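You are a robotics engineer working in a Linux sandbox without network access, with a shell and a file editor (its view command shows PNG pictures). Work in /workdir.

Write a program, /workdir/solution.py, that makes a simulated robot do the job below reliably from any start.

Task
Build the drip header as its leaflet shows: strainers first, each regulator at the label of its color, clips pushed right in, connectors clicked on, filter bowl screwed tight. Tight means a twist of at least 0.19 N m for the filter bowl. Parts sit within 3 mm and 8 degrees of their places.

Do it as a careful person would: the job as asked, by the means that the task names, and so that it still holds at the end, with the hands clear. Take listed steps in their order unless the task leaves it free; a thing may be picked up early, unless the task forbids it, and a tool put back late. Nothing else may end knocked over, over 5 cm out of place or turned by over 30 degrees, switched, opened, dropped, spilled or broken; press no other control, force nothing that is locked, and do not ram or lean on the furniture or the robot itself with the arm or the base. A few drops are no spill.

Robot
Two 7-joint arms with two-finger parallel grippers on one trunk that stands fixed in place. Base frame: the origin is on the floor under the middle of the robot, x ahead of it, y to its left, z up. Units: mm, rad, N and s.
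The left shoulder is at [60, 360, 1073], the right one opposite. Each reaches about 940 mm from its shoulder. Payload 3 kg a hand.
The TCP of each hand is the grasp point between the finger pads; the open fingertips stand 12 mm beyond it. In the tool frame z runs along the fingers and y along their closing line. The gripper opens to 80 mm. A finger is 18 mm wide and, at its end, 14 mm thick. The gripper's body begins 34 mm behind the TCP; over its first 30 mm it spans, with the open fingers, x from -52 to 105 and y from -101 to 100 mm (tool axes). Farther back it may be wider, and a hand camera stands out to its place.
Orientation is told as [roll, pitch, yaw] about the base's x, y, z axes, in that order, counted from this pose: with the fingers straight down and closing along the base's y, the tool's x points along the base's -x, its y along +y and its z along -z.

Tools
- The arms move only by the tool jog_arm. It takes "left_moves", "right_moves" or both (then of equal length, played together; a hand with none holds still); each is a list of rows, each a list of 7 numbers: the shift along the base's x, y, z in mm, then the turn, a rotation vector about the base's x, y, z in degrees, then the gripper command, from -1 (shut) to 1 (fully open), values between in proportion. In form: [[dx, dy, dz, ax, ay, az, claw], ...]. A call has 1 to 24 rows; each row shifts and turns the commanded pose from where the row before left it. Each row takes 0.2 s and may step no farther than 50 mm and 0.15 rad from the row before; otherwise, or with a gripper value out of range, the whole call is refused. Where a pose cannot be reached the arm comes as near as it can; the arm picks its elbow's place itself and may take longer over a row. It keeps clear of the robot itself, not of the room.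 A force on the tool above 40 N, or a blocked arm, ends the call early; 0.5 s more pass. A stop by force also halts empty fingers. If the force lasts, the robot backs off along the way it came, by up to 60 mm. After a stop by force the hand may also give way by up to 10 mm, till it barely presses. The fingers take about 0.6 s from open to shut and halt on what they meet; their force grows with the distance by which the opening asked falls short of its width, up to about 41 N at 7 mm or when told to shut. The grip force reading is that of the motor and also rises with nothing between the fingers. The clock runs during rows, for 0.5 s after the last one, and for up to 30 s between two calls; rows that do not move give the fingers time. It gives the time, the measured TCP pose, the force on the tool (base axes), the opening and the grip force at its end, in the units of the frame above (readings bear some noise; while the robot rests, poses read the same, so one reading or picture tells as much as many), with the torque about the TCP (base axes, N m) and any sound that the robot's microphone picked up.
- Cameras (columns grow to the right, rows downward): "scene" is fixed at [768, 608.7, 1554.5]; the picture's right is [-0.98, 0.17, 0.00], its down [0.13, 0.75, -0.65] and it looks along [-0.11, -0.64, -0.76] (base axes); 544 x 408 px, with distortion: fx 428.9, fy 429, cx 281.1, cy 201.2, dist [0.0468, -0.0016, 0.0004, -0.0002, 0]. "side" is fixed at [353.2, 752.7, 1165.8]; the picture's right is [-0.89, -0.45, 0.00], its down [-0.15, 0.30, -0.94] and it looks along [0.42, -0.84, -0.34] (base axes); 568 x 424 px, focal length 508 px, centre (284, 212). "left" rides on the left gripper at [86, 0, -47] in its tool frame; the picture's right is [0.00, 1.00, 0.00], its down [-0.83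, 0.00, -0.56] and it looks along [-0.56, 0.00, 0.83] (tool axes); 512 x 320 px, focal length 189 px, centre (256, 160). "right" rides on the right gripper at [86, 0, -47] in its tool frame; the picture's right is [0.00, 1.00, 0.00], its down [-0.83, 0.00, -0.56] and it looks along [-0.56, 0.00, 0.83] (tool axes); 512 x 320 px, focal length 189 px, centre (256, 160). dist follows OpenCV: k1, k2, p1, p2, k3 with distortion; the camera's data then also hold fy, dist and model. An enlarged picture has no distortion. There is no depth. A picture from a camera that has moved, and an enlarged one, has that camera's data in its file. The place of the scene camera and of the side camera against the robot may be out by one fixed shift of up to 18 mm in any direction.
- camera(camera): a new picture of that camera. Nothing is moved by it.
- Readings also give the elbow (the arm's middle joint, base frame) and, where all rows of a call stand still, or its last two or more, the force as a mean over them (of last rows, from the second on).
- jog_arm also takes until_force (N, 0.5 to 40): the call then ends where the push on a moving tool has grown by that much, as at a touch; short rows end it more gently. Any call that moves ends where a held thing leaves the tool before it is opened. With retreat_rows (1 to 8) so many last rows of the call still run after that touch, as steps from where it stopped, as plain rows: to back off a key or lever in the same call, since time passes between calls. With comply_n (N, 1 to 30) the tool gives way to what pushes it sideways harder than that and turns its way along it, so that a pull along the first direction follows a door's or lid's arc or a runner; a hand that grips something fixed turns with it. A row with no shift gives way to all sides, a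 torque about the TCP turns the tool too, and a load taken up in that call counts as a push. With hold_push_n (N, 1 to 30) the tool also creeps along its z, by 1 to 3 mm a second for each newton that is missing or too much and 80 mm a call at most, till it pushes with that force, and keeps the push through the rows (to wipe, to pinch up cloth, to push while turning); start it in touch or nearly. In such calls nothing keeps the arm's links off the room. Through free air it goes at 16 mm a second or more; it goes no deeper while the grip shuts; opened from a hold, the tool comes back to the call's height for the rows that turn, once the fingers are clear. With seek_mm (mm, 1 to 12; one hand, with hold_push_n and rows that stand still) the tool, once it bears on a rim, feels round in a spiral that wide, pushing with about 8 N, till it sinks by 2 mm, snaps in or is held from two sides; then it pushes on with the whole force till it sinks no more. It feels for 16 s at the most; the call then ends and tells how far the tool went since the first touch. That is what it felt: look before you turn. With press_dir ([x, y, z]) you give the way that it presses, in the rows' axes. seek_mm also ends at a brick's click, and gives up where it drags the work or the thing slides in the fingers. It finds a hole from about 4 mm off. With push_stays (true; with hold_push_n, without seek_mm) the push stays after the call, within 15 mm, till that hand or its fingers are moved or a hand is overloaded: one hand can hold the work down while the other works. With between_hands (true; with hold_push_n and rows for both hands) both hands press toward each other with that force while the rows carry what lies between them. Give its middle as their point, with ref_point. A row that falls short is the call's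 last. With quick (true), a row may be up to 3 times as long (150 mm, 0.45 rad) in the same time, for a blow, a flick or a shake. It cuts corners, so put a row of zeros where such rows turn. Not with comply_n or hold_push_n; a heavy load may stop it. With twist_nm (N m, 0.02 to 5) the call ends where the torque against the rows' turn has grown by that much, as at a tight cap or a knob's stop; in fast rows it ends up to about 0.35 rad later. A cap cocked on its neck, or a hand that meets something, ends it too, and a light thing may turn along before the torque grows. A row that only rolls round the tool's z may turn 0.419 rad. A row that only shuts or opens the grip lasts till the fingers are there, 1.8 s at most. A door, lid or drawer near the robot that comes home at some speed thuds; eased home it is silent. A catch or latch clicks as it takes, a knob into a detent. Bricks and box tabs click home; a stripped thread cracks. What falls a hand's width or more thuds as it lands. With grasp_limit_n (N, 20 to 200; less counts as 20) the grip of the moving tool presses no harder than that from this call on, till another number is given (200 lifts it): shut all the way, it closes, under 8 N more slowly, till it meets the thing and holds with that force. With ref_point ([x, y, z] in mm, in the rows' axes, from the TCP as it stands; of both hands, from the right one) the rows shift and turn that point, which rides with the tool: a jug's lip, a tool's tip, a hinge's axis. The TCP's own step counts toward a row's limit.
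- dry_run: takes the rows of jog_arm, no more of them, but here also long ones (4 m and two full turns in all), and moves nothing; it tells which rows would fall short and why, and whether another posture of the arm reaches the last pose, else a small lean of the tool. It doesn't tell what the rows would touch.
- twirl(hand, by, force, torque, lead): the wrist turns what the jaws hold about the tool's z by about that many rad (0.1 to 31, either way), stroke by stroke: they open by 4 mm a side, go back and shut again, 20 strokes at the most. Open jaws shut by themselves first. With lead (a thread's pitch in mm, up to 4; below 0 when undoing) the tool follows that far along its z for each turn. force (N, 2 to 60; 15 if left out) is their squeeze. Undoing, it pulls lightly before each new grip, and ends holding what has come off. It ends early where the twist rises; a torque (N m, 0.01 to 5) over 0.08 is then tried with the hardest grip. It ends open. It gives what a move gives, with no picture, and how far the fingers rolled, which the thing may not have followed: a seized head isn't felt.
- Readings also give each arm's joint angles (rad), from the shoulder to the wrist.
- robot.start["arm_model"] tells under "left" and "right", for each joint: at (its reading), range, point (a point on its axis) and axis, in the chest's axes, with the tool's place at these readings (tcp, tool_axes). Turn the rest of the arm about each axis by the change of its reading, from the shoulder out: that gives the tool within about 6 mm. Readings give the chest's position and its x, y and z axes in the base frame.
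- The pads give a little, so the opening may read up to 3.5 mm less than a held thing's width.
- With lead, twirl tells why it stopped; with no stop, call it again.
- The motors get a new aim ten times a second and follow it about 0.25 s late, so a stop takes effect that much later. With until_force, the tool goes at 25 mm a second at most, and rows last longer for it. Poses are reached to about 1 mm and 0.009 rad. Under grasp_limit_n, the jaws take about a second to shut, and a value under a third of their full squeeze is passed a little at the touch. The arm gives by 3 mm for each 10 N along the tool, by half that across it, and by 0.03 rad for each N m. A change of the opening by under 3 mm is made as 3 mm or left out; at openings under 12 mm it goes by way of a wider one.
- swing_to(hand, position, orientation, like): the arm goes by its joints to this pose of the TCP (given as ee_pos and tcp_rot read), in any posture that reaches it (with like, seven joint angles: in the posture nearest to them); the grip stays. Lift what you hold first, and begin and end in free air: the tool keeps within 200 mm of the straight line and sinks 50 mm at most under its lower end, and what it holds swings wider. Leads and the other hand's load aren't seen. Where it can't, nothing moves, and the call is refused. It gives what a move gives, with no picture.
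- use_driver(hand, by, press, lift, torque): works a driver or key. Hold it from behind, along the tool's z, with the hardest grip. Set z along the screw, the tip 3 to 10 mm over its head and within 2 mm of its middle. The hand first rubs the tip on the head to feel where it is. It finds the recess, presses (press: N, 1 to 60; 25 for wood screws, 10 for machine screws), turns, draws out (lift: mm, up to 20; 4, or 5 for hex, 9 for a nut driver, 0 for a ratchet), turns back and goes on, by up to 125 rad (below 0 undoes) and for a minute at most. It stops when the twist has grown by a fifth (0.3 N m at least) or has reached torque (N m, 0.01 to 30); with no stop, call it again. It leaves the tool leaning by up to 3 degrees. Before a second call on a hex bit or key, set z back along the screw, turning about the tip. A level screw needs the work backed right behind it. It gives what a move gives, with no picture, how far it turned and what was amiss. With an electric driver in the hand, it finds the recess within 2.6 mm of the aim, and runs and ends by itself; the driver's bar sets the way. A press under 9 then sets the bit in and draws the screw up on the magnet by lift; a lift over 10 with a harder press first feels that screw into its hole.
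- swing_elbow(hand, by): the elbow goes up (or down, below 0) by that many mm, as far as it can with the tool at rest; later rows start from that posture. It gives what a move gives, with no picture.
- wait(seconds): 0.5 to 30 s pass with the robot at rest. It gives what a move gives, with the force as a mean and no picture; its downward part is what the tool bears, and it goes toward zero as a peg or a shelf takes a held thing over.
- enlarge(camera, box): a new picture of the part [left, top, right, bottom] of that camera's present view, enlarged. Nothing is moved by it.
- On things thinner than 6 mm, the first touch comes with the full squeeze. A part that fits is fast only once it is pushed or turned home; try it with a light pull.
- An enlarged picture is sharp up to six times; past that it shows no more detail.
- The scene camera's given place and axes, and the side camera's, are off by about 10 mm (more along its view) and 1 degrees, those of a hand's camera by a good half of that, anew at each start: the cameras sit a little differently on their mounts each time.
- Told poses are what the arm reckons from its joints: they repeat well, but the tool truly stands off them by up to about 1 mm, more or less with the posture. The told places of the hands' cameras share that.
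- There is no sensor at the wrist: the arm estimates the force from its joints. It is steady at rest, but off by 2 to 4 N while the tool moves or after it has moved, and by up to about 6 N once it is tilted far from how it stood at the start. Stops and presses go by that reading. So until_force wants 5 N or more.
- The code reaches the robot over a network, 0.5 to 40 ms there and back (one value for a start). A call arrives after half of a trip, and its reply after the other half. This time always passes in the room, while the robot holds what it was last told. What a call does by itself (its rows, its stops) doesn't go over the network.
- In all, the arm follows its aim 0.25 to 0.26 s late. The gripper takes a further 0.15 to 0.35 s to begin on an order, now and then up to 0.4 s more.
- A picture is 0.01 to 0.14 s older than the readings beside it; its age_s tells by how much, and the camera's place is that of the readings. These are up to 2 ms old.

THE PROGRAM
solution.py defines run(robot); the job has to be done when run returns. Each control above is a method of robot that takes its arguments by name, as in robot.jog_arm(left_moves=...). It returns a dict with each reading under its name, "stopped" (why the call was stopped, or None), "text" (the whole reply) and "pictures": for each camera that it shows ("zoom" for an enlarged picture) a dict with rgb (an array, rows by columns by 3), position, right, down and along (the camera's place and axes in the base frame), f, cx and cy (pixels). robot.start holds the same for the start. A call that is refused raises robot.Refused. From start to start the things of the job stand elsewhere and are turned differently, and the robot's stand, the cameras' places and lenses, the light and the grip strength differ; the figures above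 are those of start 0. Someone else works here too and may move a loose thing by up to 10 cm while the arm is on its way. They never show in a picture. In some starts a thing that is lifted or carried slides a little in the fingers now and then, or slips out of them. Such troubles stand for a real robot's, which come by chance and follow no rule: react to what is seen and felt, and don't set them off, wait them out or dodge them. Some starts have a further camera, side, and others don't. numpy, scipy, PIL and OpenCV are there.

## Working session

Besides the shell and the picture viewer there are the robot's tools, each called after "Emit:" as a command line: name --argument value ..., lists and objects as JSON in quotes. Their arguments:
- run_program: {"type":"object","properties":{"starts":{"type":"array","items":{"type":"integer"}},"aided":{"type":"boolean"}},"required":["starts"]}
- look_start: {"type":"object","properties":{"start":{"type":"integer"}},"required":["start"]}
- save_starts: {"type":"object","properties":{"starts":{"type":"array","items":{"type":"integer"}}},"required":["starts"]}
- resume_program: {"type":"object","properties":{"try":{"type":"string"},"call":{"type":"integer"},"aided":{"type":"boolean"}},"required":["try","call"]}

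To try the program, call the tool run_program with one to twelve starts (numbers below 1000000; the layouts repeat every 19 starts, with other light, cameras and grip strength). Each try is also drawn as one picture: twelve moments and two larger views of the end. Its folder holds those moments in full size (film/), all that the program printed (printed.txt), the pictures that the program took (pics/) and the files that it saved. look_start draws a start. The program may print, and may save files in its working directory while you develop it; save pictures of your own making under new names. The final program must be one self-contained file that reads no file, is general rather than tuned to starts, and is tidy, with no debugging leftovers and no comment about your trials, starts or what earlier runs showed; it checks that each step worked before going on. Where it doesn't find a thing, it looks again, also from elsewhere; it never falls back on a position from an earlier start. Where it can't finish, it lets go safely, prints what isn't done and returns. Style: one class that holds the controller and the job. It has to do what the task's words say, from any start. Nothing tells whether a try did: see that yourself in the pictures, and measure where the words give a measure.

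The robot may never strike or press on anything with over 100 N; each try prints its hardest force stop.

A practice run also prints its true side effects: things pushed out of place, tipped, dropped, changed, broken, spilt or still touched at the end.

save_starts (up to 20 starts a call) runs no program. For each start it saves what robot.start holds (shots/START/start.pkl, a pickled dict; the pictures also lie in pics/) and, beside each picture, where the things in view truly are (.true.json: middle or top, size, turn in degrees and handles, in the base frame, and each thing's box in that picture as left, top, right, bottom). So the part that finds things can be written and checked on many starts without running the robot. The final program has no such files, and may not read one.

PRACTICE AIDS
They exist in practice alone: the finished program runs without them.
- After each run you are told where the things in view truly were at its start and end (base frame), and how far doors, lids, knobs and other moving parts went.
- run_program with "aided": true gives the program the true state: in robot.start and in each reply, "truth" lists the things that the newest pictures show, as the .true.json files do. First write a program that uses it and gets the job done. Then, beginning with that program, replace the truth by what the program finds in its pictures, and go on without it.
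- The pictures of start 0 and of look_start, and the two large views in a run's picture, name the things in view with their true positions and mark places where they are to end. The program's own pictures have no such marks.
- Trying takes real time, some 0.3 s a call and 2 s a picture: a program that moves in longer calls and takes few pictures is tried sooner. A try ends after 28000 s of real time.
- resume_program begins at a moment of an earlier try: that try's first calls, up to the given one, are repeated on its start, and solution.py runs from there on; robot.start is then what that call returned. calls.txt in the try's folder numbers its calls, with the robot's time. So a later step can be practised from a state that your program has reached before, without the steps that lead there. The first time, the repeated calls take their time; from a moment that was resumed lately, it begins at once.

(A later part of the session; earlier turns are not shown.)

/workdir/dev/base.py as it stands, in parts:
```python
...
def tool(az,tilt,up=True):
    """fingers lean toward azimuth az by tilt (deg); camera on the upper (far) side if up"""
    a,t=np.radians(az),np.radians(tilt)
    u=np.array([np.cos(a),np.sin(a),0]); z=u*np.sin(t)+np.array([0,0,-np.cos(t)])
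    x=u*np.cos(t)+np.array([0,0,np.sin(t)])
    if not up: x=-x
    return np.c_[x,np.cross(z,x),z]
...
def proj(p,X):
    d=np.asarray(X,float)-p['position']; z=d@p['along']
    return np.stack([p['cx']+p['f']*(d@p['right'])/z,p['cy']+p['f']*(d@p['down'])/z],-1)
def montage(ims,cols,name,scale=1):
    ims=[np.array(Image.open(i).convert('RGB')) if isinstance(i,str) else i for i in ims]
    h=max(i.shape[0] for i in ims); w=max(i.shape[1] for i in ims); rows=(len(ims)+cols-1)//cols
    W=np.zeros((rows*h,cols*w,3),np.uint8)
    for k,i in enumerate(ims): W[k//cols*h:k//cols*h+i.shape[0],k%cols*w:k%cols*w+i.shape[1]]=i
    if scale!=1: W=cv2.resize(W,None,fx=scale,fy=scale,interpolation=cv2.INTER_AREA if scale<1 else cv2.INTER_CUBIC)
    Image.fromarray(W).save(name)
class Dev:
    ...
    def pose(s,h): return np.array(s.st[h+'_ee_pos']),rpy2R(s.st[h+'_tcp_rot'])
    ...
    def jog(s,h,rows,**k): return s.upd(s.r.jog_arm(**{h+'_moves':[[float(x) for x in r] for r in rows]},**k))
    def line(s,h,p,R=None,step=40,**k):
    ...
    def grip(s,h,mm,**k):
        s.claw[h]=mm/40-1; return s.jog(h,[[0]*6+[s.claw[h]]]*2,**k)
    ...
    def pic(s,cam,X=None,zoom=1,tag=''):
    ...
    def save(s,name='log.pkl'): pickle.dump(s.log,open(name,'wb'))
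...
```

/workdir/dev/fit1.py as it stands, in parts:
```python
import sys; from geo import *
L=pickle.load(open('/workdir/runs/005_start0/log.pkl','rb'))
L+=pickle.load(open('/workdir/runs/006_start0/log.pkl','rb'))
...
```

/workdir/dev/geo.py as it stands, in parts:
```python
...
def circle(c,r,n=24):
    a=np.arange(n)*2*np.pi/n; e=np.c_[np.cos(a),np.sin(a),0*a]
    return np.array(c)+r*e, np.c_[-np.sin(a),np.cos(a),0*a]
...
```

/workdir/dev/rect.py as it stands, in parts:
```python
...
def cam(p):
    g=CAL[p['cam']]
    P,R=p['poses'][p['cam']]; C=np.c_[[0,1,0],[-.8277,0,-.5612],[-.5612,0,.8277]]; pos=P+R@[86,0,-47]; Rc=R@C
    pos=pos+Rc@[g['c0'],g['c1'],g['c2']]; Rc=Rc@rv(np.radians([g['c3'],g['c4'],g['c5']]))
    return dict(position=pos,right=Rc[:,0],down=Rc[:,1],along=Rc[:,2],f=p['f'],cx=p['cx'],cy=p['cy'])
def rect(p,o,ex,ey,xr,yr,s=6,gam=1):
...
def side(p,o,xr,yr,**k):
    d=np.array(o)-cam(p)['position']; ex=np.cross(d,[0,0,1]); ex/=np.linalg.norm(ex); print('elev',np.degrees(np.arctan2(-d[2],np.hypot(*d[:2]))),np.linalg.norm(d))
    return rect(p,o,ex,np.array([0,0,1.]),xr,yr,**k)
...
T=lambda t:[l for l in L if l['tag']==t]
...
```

Emit:
resume_program --try "012_start0" --call 230 --aided true

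```text
start 0: the program ran to its end; ended at 376 s after 75 calls; force stops 1, the hardest at 40 N; side effects: drip bowl is still touched; picture: runs/013_start0/film.png
truly, at the start (base frame, mm): mesh strainer middle [715.0, 183.0, 769.0], turned -63.0 degrees; green flow regulator middle [877.0, -457.0, 777.0], turned -88.0 degrees; locking clip middle [592.0, 121.0, 749.0], turned -57.0 degrees; mesh strainer middle [607.0, 186.0, 769.0], turned 81.0 degrees; red flow regulator middle [723.0, -318.0, 781.0], turned -90.0 degrees; locking clip middle [599.0, 5.0, 749.0], turned -123.0 degrees; mesh strainer middle [653.0, 240.0, 769.0], turned 64.0 degrees; yellow flow regulator middle [787.0, -318.0, 781.0], turned -90.0 degrees; locking clip middle [618.0, -90.0, 749.0], turned 16.0 degrees; mesh strainer middle [621.0, 308.0, 769.0], turned -49.0 degrees; blue flow regulator middle [723.0, -382.0, 781.0], turned -90.0 degrees; locking clip middle [615.0, -186.0, 749.0], turned 68.0 degrees; filter screen middle [725.0, 282.0, 770.0], turned -137.0 degrees; hose connector middle [707.0, -256.0, 753.0], turned 77.0 degrees; hose connector middle [634.0, -339.0, 753.0], turned 130.0 degrees; hose connector middle [613.0, -266.0, 753.0], turned 15.0 degrees
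truly, at the end (base frame, mm): green flow regulator middle [776.0, -4.0, 840.0], turned -58.0 degrees; locking clip middle [592.0, 121.0, 749.0], turned -57.0 degrees; mesh strainer middle [607.0, 186.0, 769.0], turned 81.0 degrees; red flow regulator middle [741.0, -354.0, 769.0], turned -149.0 degrees; locking clip middle [763.0, -5.0, 825.0], turned -89.0 degrees; mesh strainer middle [653.0, 240.0, 769.0], turned 64.0 degrees; yellow flow regulator middle [787.0, -318.0, 781.0], turned -90.0 degrees; locking clip middle [618.0, -90.0, 749.0], turned 16.0 degrees; mesh strainer middle [621.0, 308.0, 769.0], turned -49.0 degrees; blue flow regulator middle [722.0, -383.0, 781.0], turned -91.0 degrees; locking clip middle [615.0, -186.0, 749.0], turned 68.0 degrees; filter screen middle [775.0, 84.0, 838.0], turned -159.0 degrees; hose connector middle [707.0, -256.0, 753.0], turned 77.0 degrees; hose connector middle [634.0, -350.0, 753.0], turned 120.0 degrees; hose connector middle [776.0, -4.0, 881.0], turned 114.0 degrees; hose connector middle [720.0, -541.0, 753.0], turned 172.0 degrees
 t 257.2 l [774.2, 85.5, 870.1] [0.012, -1.049, -0.536] F [-1.7, 0.6, -0.1] T [0.51, -0.29, -0.24] op 48.3 40.3 stop: None []
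s t 259.0 l [774.6, 85.8, 869.8] [0.007, -1.046, -1.227] F [-1.2, 2.4, 0.7] T [0.13, 0.0, -0.36] op 48.3 40.8 stop: None []
0 [775.3, 85.0, 867.8] [0.01, -1.049, -1.222] [0.3, -0.5, 5.5] [0.02, 0.3, -0.18] [0.51, 0.25, -0.31] 48.0 None []
1 [775.3, 84.3, 865.4] [0.004, -1.047, -1.229] [2.3, 1.5, 3.8] [0.04, 0.14, -0.09] [0.32, 0.23, -0.34] 47.7 None []
2 [775.0, 85.4, 862.6] [-0.004, -1.047, -1.221] [0.7, 1.8, 4.1] [0.3, 0.42, -0.17] [0.09, 0.07, -0.42] 48.0 None []
3 [775.2, 84.9, 859.3] [0.007, -1.049, -1.232] [3.8, 0.4, 2.5] [0.27, 0.05, -0.1] [0.02, 0.14, -0.54] 48.0 None []
4 [775.2, 84.6, 856.9] [-0.005, -1.049, -1.218] [-1.3, 4.0, 3.7] [0.13, -0.09, -0.12] [0.22, 0.35, -0.23] 48.0 None []
5 [774.9, 85.3, 854.2] [0.0, -1.049, -1.221] [-2.0, 3.9, 1.6] [0.35, 0.26, -0.22] [-0.01, 0.36, -0.35] 47.7 None []
6 [774.8, 86.1, 851.5] [0.005, -1.051, -1.227] [-6.5, 3.7, 7.4] [0.55, 0.01, -0.13] [0.26, 0.2, -0.28] 48.0 None []
7 [774.5, 86.3, 850.3] [0.005, -1.045, -1.225] [-12.4, 5.4, 8.6] [-0.75, -0.76, -0.46] [0.29, 0.62, -0.42] 48.0 None []
8 [774.8, 86.4, 849.0] [0.007, -1.051, -1.234] [-20.0, 9.2, 11.7] [0.09, -0.41, -0.12] [-0.18, 0.65, -0.47] 47.7 None []
9 [774.8, 86.2, 845.5] [0.0, -1.052, -1.228] [-18.6, 6.9, 12.2] [-0.46, -1.17, -0.2] [-0.09, 0.44, -0.48] 47.7 None []
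10 [774.7, 86.1, 843.0] [0.005, -1.052, -1.231] [-26.1, 11.9, 10.3] [0.51, 0.08, -0.07] [-0.31, 0.62, -0.35] 47.7 None []
11 [774.5, 86.2, 841.2] [0.008, -1.056, -1.215] [-1.2, 1.4, -1.3] [0.2, -0.53, -0.05] [-0.15, 0.27, -0.47] 47.7 stopped in row 8 (left hand): the force on the tool passed its limit at 40 N (the readings are from after the stop); the commanded pose is now the measured one []
 t 375.6 l [774.5, 86.2, 841.2] [0.008, -1.056, -1.215] F [-1.2, 1.4, -1.3] T [-0.15, 0.27, -0.47] op 47.7 41.0 stop: stopped in row 8 (left hand): the force on the tool passed its limit at 40 N (the readings are from after the stop); the commanded pose is now the measured one ['stops so far: 1, the hardest at 40 N', 'stopped in row 8 (left hand): the force on the tool passed its limit at 40 N (the readings are from after the stop); the commanded pose is now the measured one']
```

```bash
cd /workdir; python3 - <<'E'
import sys; sys.path.insert(0,'/workdir/dev')
from base import *
a=pickle.load(open('runs/012_start0/log.pkl','rb'));b=pickle.load(open('runs/013_start0/log.pkl','rb'))
montage([a[1]['rgb'],a[-1]['rgb'],b[-1]['rgb']],3,'m1.png')
E
```

```text
(no output)
```

View /workdir/m1.png

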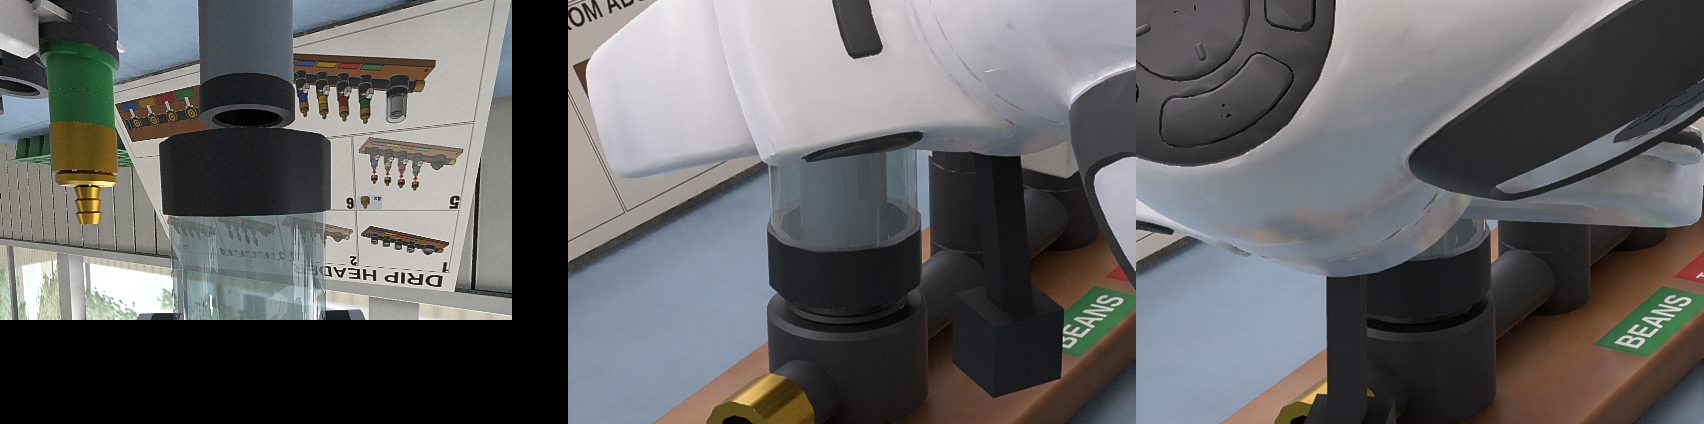

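```bash
cd /workdir; tail -2 runs/013_start0/calls.txt; cat > solution.py <<'E'
import sys; sys.path.insert(0,'/workdir/dev')
from base import *
def run(robot):
    d=Dev(robot); h='left'; d.claw[h]=-1
    def turn(deg,dz=0,n=None,**k):
        n=n or int(np.ceil(abs(deg)/7.5)); return d.jog(h,[[0,0,dz/n,0,0,deg/n,d.claw[h]]]*n,**k)
    d.grip(h,62); d.line(h,[775,85,864]); ns=0
    for i in range(14):
        d.grip(h,62); turn(60); d.line(h,[775,85,864],tool(-10,60,False)); d.line(h,[775,85,864],tool(-10,60,False)); d.grip(h,0); T0=d.st[h+'_wrist_torque'];z0=d.pose(h)[0][2]
        r=turn(-60,-.5,n=16,twist_nm=.45); print(i,z0,r[h+'_ee_pos'],r[h+'_tcp_rot'],r[h+'_force'],T0,r[h+'_wrist_torque'],r[h+'_opening'],r['stopped'],[l for l in r['text'].split('\n') if 'heard' in l])
        if i%3==0 or r['stopped']: d.pic(h,[775,85,800],3)
        if r['stopped']:
            ns+=1
            if ns==2: break
    for i in range(12):
        r=turn(-2,n=1); print(r[h+'_tcp_rot'][2],r[h+'_wrist_torque'],r[h+'_force'],[l for l in r['text'].split('\n') if 'heard' in l])
    montage([l['rgb'] for l in d.log],4,'a.png',.8)
    d.save()
E
```

```text
304 375.6 s jog_arm
305 375.6 s enlarge
```

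Emit:
resume_program --try "013_start0" --call 304 --aided true

```text
start 0: the program ran to its end; ended at 525 s after 98 calls; force stops 2, the hardest at 53 N; side effects: drip bowl is still touched; picture: runs/014_start0/film.png
truly, at the start (base frame, mm): mesh strainer middle [715.0, 183.0, 769.0], turned -63.0 degrees; green flow regulator middle [877.0, -457.0, 777.0], turned -88.0 degrees; locking clip middle [592.0, 121.0, 749.0], turned -57.0 degrees; mesh strainer middle [607.0, 186.0, 769.0], turned 81.0 degrees; red flow regulator middle [723.0, -318.0, 781.0], turned -90.0 degrees; locking clip middle [599.0, 5.0, 749.0], turned -123.0 degrees; mesh strainer middle [653.0, 240.0, 769.0], turned 64.0 degrees; yellow flow regulator middle [787.0, -318.0, 781.0], turned -90.0 degrees; locking clip middle [618.0, -90.0, 749.0], turned 16.0 degrees; mesh strainer middle [621.0, 308.0, 769.0], turned -49.0 degrees; blue flow regulator middle [723.0, -382.0, 781.0], turned -90.0 degrees; locking clip middle [615.0, -186.0, 749.0], turned 68.0 degrees; filter screen middle [725.0, 282.0, 770.0], turned -137.0 degrees; hose connector middle [707.0, -256.0, 753.0], turned 77.0 degrees; hose connector middle [634.0, -339.0, 753.0], turned 130.0 degrees; hose connector middle [613.0, -266.0, 753.0], turned 15.0 degrees
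truly, at the end (base frame, mm): green flow regulator middle [776.0, -5.0, 840.0], turned -59.0 degrees; locking clip middle [592.0, 121.0, 749.0], turned -57.0 degrees; mesh strainer middle [607.0, 186.0, 769.0], turned 81.0 degrees; red flow regulator middle [741.0, -354.0, 769.0], turned -149.0 degrees; locking clip middle [763.0, -5.0, 825.0], turned -88.0 degrees; mesh strainer middle [653.0, 240.0, 769.0], turned 64.0 degrees; yellow flow regulator middle [787.0, -318.0, 781.0], turned -90.0 degrees; locking clip middle [618.0, -90.0, 749.0], turned 16.0 degrees; mesh strainer middle [621.0, 308.0, 769.0], turned -49.0 degrees; blue flow regulator middle [722.0, -383.0, 781.0], turned -91.0 degrees; locking clip middle [615.0, -186.0, 749.0], turned 68.0 degrees; filter screen middle [775.0, 84.0, 838.0], turned -159.0 degrees; hose connector middle [707.0, -256.0, 753.0], turned 77.0 degrees; hose connector middle [634.0, -350.0, 753.0], turned 120.0 degrees; hose connector middle [777.0, -5.0, 882.0], turned 118.0 degrees; hose connector middle [720.0, -541.0, 753.0], turned 172.0 degrees
0 864.5 [775.1, 84.5, 863.9] [-0.005, -1.049, -1.213] [2.0, 2.8, -1.9] [0.18, 0.15, -0.12] [0.13, 0.16, -0.33] 48.3 None []
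1 864.4 [775.1, 84.7, 863.9] [0.016, -1.043, -1.23] [3.5, 2.0, -1.5] [0.31, 0.19, 0.15] [-0.18, 0.24, -0.45] 48.0 None []
2 864.1 [774.8, 85.2, 863.6] [-0.011, -1.054, -1.209] [1.6, 3.7, -1.3] [0.17, 0.11, -0.14] [0.29, 0.2, -0.26] 47.7 None []
3 864.2 [774.9, 85.2, 863.6] [0.007, -1.042, -1.227] [-1.2, 6.0, -1.9] [0.18, 0.15, -0.23] [-0.03, -0.03, -0.19] 48.3 None []
4 863.3 [775.0, 85.2, 862.7] [0.014, -1.049, -1.232] [4.2, 3.9, -0.7] [0.2, 0.0, -0.19] [0.02, -0.06, -0.29] 48.0 None []
5 864.1 [775.1, 84.4, 863.6] [0.007, -1.044, -1.227] [1.9, 2.5, -0.8] [0.26, 0.29, -0.27] [0.01, 0.23, -0.33] 47.7 None []
6 863.6 [775.1, 84.7, 863.1] [-0.005, -1.056, -1.218] [-0.7, 1.5, -2.1] [0.27, 0.31, -0.16] [-0.05, 0.08, -0.39] 48.3 None []
7 863.9 [774.8, 85.2, 863.6] [-0.009, -1.049, -1.215] [3.3, 2.0, -2.1] [0.44, 0.23, -0.15] [-0.12, 0.21, -0.52] 48.0 None []
8 865.0 [774.8, 85.6, 864.5] [0.007, -1.049, -1.23] [0.9, 3.8, -0.2] [0.2, 0.16, -0.2] [-0.09, 0.13, -0.38] 47.7 None []
9 864.5 [775.2, 84.2, 864.0] [-0.012, -1.053, -1.209] [0.8, -2.1, -1.2] [0.08, 0.11, -0.33] [-0.04, 0.07, -0.26] 48.3 None []
10 864.1 [775.1, 85.1, 863.6] [0.003, -1.045, -1.222] [6.1, 2.7, -1.3] [0.27, 0.46, -0.11] [0.07, 0.33, -0.19] 48.0 None []
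11 863.7 [774.6, 85.1, 863.4] [-0.004, -1.042, -0.386] [0.8, 1.2, -0.7] [0.18, 0.06, -0.22] [0.31, 0.09, -0.18] 47.7 stopped in row 4 (left hand): the torque grew by the amount asked; the commanded pose is now the measured one []
12 864.1 [775.7, 85.1, 864.1] [-0.002, -1.049, -0.177] [4.1, -1.6, -1.0] [0.38, 0.21, -0.12] [0.29, -0.06, -0.19] 48.3 stopped in row 2 (left hand): the torque grew by the amount asked; the commanded pose is now the measured one []
-0.194 [0.4, 0.23, 0.22] [2.0, -2.0, 0.5] []
-0.199 [0.38, 0.23, 1.09] [1.4, -2.5, 1.1] []
-0.239 [0.37, 0.09, 0.61] [-2.1, 1.5, -4.6] []
-0.243 [0.38, -0.01, 0.26] [-1.7, 2.2, -5.0] []
-0.264 [0.38, 0.07, 0.82] [-3.1, -0.7, -5.9] []
-0.309 [0.46, 0.12, 0.53] [-1.2, 0.3, -4.2] []
-0.311 [0.47, 0.17, 0.35] [-1.2, 1.0, -4.1] []
-0.346 [0.19, 0.25, 0.36] [0.8, 0.9, -7.6] []
-0.377 [0.06, 0.13, 0.85] [0.6, -1.3, -14.1] []
-0.408 [0.65, 0.25, 0.47] [1.0, -1.8, -13.8] []
-0.445 [0.25, 0.03, 0.9] [5.5, -1.7, -17.3] []
-0.462 [0.05, -0.12, 1.36] [2.3, -3.6, -18.5] []
```

```bash
cd /workdir/dev; python3 - <<'E'
from rect import *
import rect as RR
def grid(p,o,xr,yr,s,ex=np.array([0,-1.,0]),ey=np.array([1.,0,0])):
    c=cam(p); X,Y=np.meshgrid(np.arange(xr[0],xr[1],1/s),np.arange(yr[1],yr[0],-1/s))
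    uv=proj(c,np.array(o)+X[...,None]*ex+Y[...,None]*ey).astype(np.float32)-.5
    im=cv2.remap(p['rgb'],uv[...,0],uv[...,1],cv2.INTER_CUBIC)
    for x in range(-400,401,10):
        for y in range(-400,401,10):
            cv2.circle(im,(int((x-xr[0])*s),int((yr[1]-y)*s)),1,(255,0,255) if x%50==0 or y%50==0 else (0,255,255),-1)
    for x in range(-400,401,50): cv2.putText(im,str(x),(int((x-xr[0])*s)-8,im.shape[0]-3),0,.45,(255,255,0),1); cv2.putText(im,str(x),(0,int((yr[1]-x)*s)+4),0,.45,(255,255,0),1)
    return im
H5=[l for l in pickle.load(open('/workdir/runs/005_start0/log.pkl','rb')) if l['tag']=='hdr']
B=pickle.load(open('/workdir/runs/014_start0/log.pkl','rb'))
rk=T('rack'); print(cam(H5[7])['position'],cam(rk[1])['position'],cam(rk[0])['position'])
ims=[grid(H5[7],[775,-5,758],(-170,10),(-75,70),3),grid(H5[8],[775,-5,758],(100,280),(-75,70),3),grid(rk[1],[755,-350,760],(-90,90),(-72,73),3),
 grid(rk[0],[723,-350,740],(-90,90),(-45,100),3,ey=np.array([0,0,1.])),grid(T('slot')[1],[775,-5,740],(-170,10),(-20,125),3,ey=np.array([0,0,1.])),side(B[-1],[775,85,740],(-45,45),(25,95),gam=.6)]
montage(ims,3,'/workdir/m1.png')
E
```

```text
[ 739.54   32.22 1066.15] [ 759.92 -350.2   965.24] [ 472.99 -350.29  864.45]
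elev 39.46934247574604 116.89241484398492
```

View /workdir/m1.png

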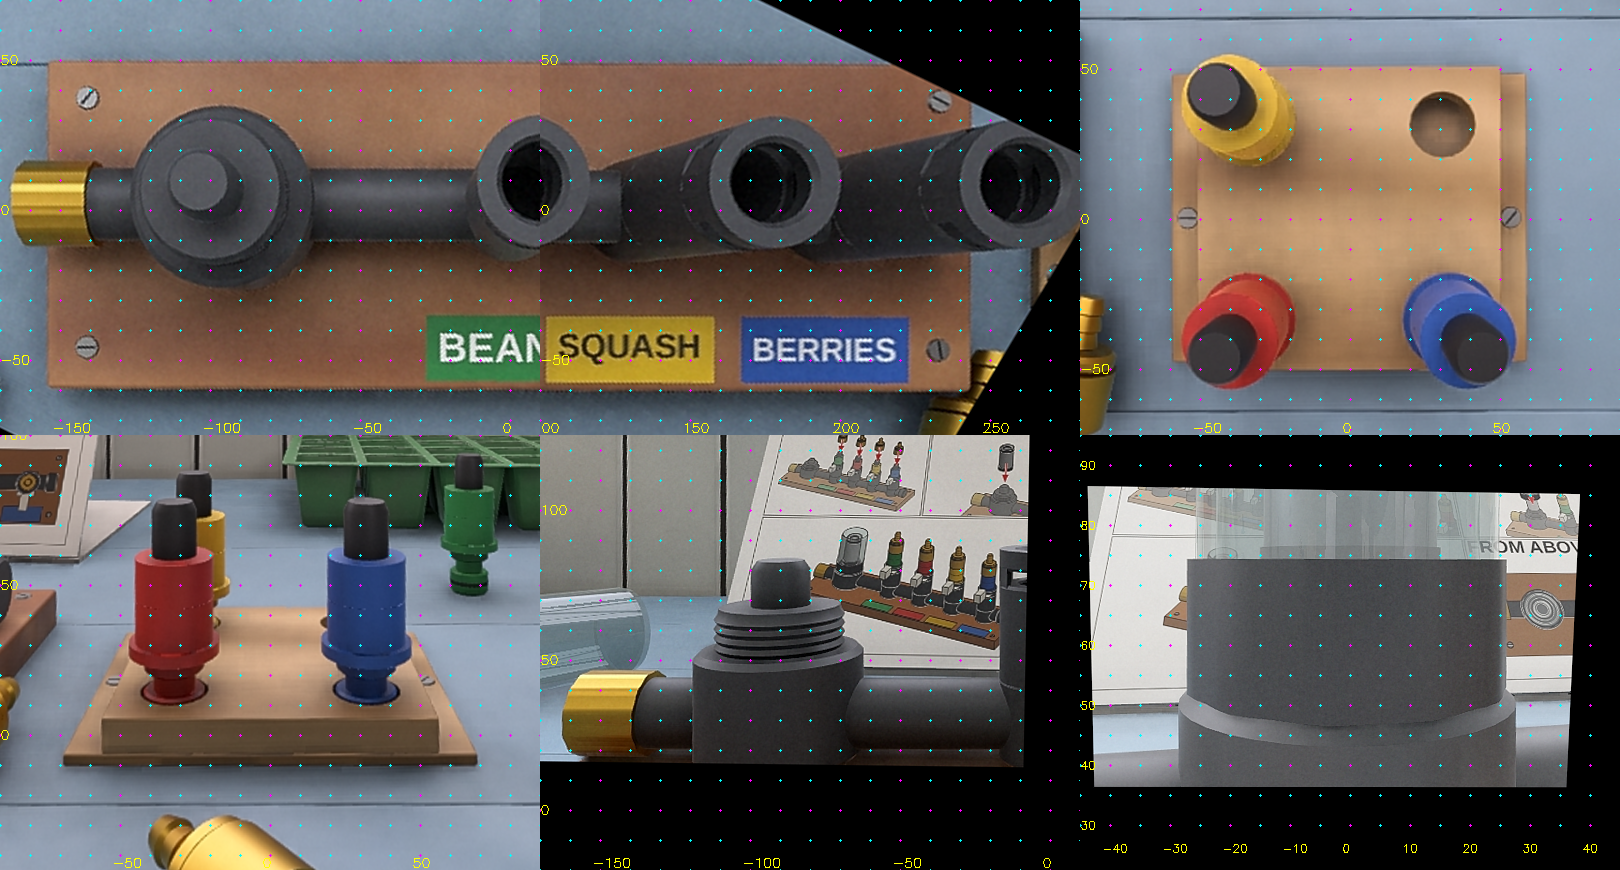

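```bash
cd /workdir; ls; ls dev runs; cat dev/base.py; cat dev/geo.py
```

```text
dev
m1.png
m2.png
pics
runs
shots
solution.py
start0
summ.py
summ.txt
dev:
__pycache__
base.py
cal_A_left.pkl
cal_A_right.pkl
cal_B_left.pkl
cal_B_right.pkl
fit1.py
geo.py
rect.py

runs:
002_start0
003_start0
004_start0
005_start0
006_start0
007_start0
008_start0
009_start0
010_start0
011_start0
012_start0
013_start0
014_start0
import numpy as np, pickle, json, glob, cv2
from scipy.spatial.transform import Rotation as Rot
from PIL import Image
np.set_printoptions(precision=2,suppress=True,linewidth=160)
DOWN=np.diag([-1.,1,-1])
def rv(v): return Rot.from_rotvec(v).as_matrix()
def logR(R): return Rot.from_matrix(R).as_rotvec()
def rpy2R(r): return Rot.from_euler('xyz',r).as_matrix()@DOWN
def R2rpy(R): return Rot.from_matrix(R@DOWN.T).as_euler('xyz')
def tool(az,tilt,up=True):
    """fingers lean toward azimuth az by tilt (deg); camera on the upper (far) side if up"""
    a,t=np.radians(az),np.radians(tilt)
    u=np.array([np.cos(a),np.sin(a),0]); z=u*np.sin(t)+np.array([0,0,-np.cos(t)])
    x=u*np.cos(t)+np.array([0,0,np.sin(t)])
    if not up: x=-x
    return np.c_[x,np.cross(z,x),z]
class Kin:
    def __init__(s,start,h):
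        m=start['arm_model'][h]; c=np.array(start['chest position'])
        s.q0=np.array(m['at']); s.lim=np.array(m['range']); s.P=np.array(m['point'])+c; s.A=np.array(m['axis']); s.A/=np.linalg.norm(s.A,axis=1)[:,None]
        s.p=np.array(m['tcp'])+c; s.R=np.array(m['tool_axes']).T
    def fk(s,q):
        R=np.eye(3); t=np.zeros(3); P=[];A=[]
        for i in range(7):
            P.append(R@s.P[i]+t); A.append(R@s.A[i])
            Ri=cv2.Rodrigues(s.A[i]*(q[i]-s.q0[i]))[0]
            t=t+R@(s.P[i]-Ri@s.P[i]); R=R@Ri
        return R@s.p+t,R@s.R,np.array(P),np.array(A)
    def ik(s,p,R,q,it=100):
        q=np.array(q,float)
        for _ in range(it):
            pp,RR,P,A=s.fk(q)
            e=np.r_[(p-pp)/300,cv2.Rodrigues(R@RR.T)[0].ravel()]
            if np.abs(e).max()<1e-3: return q,True
            J=np.r_[np.cross(A,pp-P).T/300,A.T]
            n=np.linalg.norm(e); 
            if n>.4: e*=.4/n
            dq=J.T@np.linalg.solve(J@J.T+1e-3*np.eye(6),e)
            q=np.clip(q+dq,s.lim[:,0]+.03,s.lim[:,1]-.03)
        return q,False
def loadpic(path):
    d=json.load(open(path+'.json')); d={k:(np.array(v) if isinstance(v,list) else v) for k,v in d.items()}
    d['rgb']=np.array(Image.open(path+'.png').convert('RGB')); return d
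def ray(p,u,v):
    x=(u-p['cx'])/p['f']; y=(v-p['cy'])/p['f']
    d=p['along']+x*p['right']+y*p['down']; return d/np.linalg.norm(d)
def onz(p,u,v,z):
    d=ray(p,u,v); return p['position']+d*(z-p['position'][2])/d[2]
def proj(p,X):
    d=np.asarray(X,float)-p['position']; z=d@p['along']
    return np.stack([p['cx']+p['f']*(d@p['right'])/z,p['cy']+p['f']*(d@p['down'])/z],-1)
def montage(ims,cols,name,scale=1):
    ims=[np.array(Image.open(i).convert('RGB')) if isinstance(i,str) else i for i in ims]
    h=max(i.shape[0] for i in ims); w=max(i.shape[1] for i in ims); rows=(len(ims)+cols-1)//cols
    W=np.zeros((rows*h,cols*w,3),np.uint8)
    for k,i in enumerate(ims): W[k//cols*h:k//cols*h+i.shape[0],k%cols*w:k%cols*w+i.shape[1]]=i
    if scale!=1: W=cv2.resize(W,None,fx=scale,fy=scale,interpolation=cv2.INTER_AREA if scale<1 else cv2.INTER_CUBIC)
    Image.fromarray(W).save(name)
class Dev:
    def __init__(s,robot):
        s.r=robot; s.st=dict(robot.start); s.log=[]
        s.kin={h:Kin(pickle.load(open('/workdir/shots/0/start.pkl','rb')),h) for h in('left','right')}
        s.fixed=pickle.load(open('/workdir/shots/0/start.pkl','rb'))['pictures']
        s.claw={h:s.st[h+'_opening']/40-1 for h in ('left','right')}
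    def upd(s,r):
        s.st.update({k:v for k,v in r.items() if k!='pictures'}); return r
    def pose(s,h): return np.array(s.st[h+'_ee_pos']),rpy2R(s.st[h+'_tcp_rot'])
    def show(s,h,tag=''):
        t=s.st; print(tag,'t',t['time'],h[0],t[h+'_ee_pos'],t[h+'_tcp_rot'],'F',t[h+'_force'],'T',t[h+'_wrist_torque'],'op',t[h+'_opening'],t[h+'_finger_force'],'stop:',t.get('stopped'),[l for l in t['text'].split('\n') if not l.startswith(('left_','right_','time','chest','left joints','right joints'))])
    def jog(s,h,rows,**k): return s.upd(s.r.jog_arm(**{h+'_moves':[[float(x) for x in r] for r in rows]},**k))
    def line(s,h,p,R=None,step=40,**k):
        p0,R0=s.pose(h); R=R0 if R is None else R
        w=logR(R@R0.T); d=np.array(p)-p0
        n=max(1,int(np.ceil(max(np.linalg.norm(d)/step,np.linalg.norm(w)/.14))))
        rows=[[*(d/n),*np.degrees(w/n),s.claw[h]]]*n
        for i in range(0,n,24):
            r=s.jog(h,rows[i:i+24],**k)
            if r['stopped']: break
        return r
    def grip(s,h,mm,**k):
        s.claw[h]=mm/40-1; return s.jog(h,[[0]*6+[s.claw[h]]]*2,**k)
    def swing(s,h,p,R):
        K=s.kin[h]; best=None
        for q7 in(-3,-1.5,0,1.5):
            q0=np.array([.3,.4,0,1.5,0,1.,q7]); q,ok=K.ik(np.array(p,float),R,q0)
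            c=np.sum((q-q0)[:6]**2)
            if ok and(best is None or c<best[0]): best=(c,q)
        if best is None: print('no ik',p); return None
        try: return s.upd(s.r.swing_to(hand=h,position=[float(x) for x in p],orientation=[float(x) for x in R2rpy(R)],like=[float(x) for x in best[1]]))
        except s.r.Refused as e: print('refused',p,e)
    def pic(s,cam,X=None,zoom=1,tag=''):
        if zoom==1: p=s.r.camera(camera=cam)['pictures'][cam]
        else:
            if cam in('left','right'):
                pp,R=s.pose(cam); c=dict(position=pp+R@[86,0,-47],right=R@[0,1,0],down=R@[-.83,0,-.56],along=R@[-.56,0,.83],f=189,cx=256,cy=160); W,H=512,320
            else: c=s.r.start['pictures'][cam] if cam in s.r.start.get('pictures',{}) else s.fixed[cam]; H,W=c['rgb'].shape[:2]
            u,v=proj(c,X); w,hh=W/zoom/2,H/zoom/2; u=np.clip(u,w,W-w); v=np.clip(v,hh,H-hh)
            p=s.r.enlarge(camera=cam,box=[max(0,float(u-w)),max(0,float(v-hh)),min(W,float(u+w)),min(H,float(v+hh))])['pictures']['zoom']
        p=dict(p,cam=cam,tag=tag,poses={h:s.pose(h) for h in('left','right')},open={h:s.st[h+'_opening'] for h in('left','right')})
        s.log.append(p); return p
    def save(s,name='log.pkl'): pickle.dump(s.log,open(name,'wb'))
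def campose(target,dist,az,tilt,up=True):
    """tool pose whose camera looks at target from dist"""
    R=tool(az,tilt,up); c=np.array(target,float)-dist*(R@[-.56,0,.83]); return c-R@[86,0,-47],R
def truth(d,name):
    return [(t['centre'],t['yaw'],t['tilt']) for t in d.r.camera(camera='scene').get('truth',{}).get('things',[]) if name in t['name']] 
def pick(d,h,P,R,op,back=60,lift=110,**k):
    P=np.array(P,float); p0,_=d.pose(h)
    if p0[2]<950: d.line(h,[p0[0]-20,p0[1],950])
    A=P-back*R[:,2]
    d.swing(h,[A[0],A[1],950],R); d.grip(h,op); d.line(h,A); d.line(h,P,step=15); d.line(h,P,R); d.grip(h,0,**k); d.show(h,'grip'); d.line(h,P+[0,0,lift],step=20); d.show(h,'lifted')
def carry(d,h,P,R):
    P=np.array(P,float); p0,_=d.pose(h); d.line(h,[p0[0]-20,p0[1],970]); d.swing(h,[P[0]-20,P[1],970],R); d.line(h,P,step=20); d.line(h,P,R); d.show(h,'above')
def probe(d,h,dirn,step,n,fmax):
    dirn=np.array(dirn,float); F0=np.array(d.st[h+'_force']); out=[]
    for i in range(n):
        r=d.jog(h,[[*(dirn*step),0,0,0,d.claw[h]]]); F=np.array(r[h+'_force'])-F0
        ex=[l for l in r['text'].split('\n') if not l.startswith(('left_','right_','time','chest','left joints','right joints'))]
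        print('   ',r[h+'_ee_pos'],F.round(1),r[h+'_opening'],r['stopped'] or '',ex or '')
        if abs(F@dirn)>fmax or r['stopped']: break
def tr(d,cam='side',x=775):
    r=d.r.camera(camera=cam); T=r['truth']['things'] if isinstance(r['truth'],dict) else r['truth']
    print('TRUTH',[(t['name'][:9],t['centre'],t['yaw'],t['tilt']) for t in T if t['centre'][2]>785])
from base import *
from scipy.optimize import least_squares
from scipy.ndimage import map_coordinates
def circle(c,r,n=24):
    a=np.arange(n)*2*np.pi/n; e=np.c_[np.cos(a),np.sin(a),0*a]
    return np.array(c)+r*e, np.c_[-np.sin(a),np.cos(a),0*a]
def seg(a,b,n):
    a,b=np.array(a,float),np.array(b,float); t=(np.arange(n)+.5)/n
    return a+np.outer(t,b-a), np.tile((b-a)/np.linalg.norm(b-a),(n,1))
def sil(c,r,z0,z1,cam,n=5):
    d=cam[:2]-np.array(c[:2]); D=np.linalg.norm(d); a=np.arctan2(d[1],d[0]); b=np.arccos(min(1,r/D))
    return [seg([c[0]+r*np.cos(a+s*b),c[1]+r*np.sin(a+s*b),z0],[c[0]+r*np.cos(a+s*b),c[1]+r*np.sin(a+s*b),z1],n) for s in(-1,1)]
def edges(img,uv,nrm,rng):
    t=np.arange(-rng,rng+.01,.5); tg=np.c_[-nrm[:,1],nrm[:,0]]
    pr=0
    for o in(-1,0,1):
        P=(uv+o*tg)[:,None]+t[None,:,None]*nrm[:,None]
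        pr=pr+cv2.remap(img,(P[...,0]-.5).astype(np.float32),(P[...,1]-.5).astype(np.float32),cv2.INTER_LINEAR,borderMode=cv2.BORDER_REPLICATE)
    g=np.linalg.norm(pr[:,2:]-pr[:,:-2],axis=2)/3; t=t[1:-1]
    k=np.clip(np.argmax(g*np.exp(-.5*(t/rng)**2*2),1),1,len(t)-2); i=np.arange(len(k))
    a,b,c=g[i,k-1],g[i,k],g[i,k+1]; off=t[k]+.25*np.clip((a-c)/(a-2*b+c-1e-6),-2,2)
    return off,b
```

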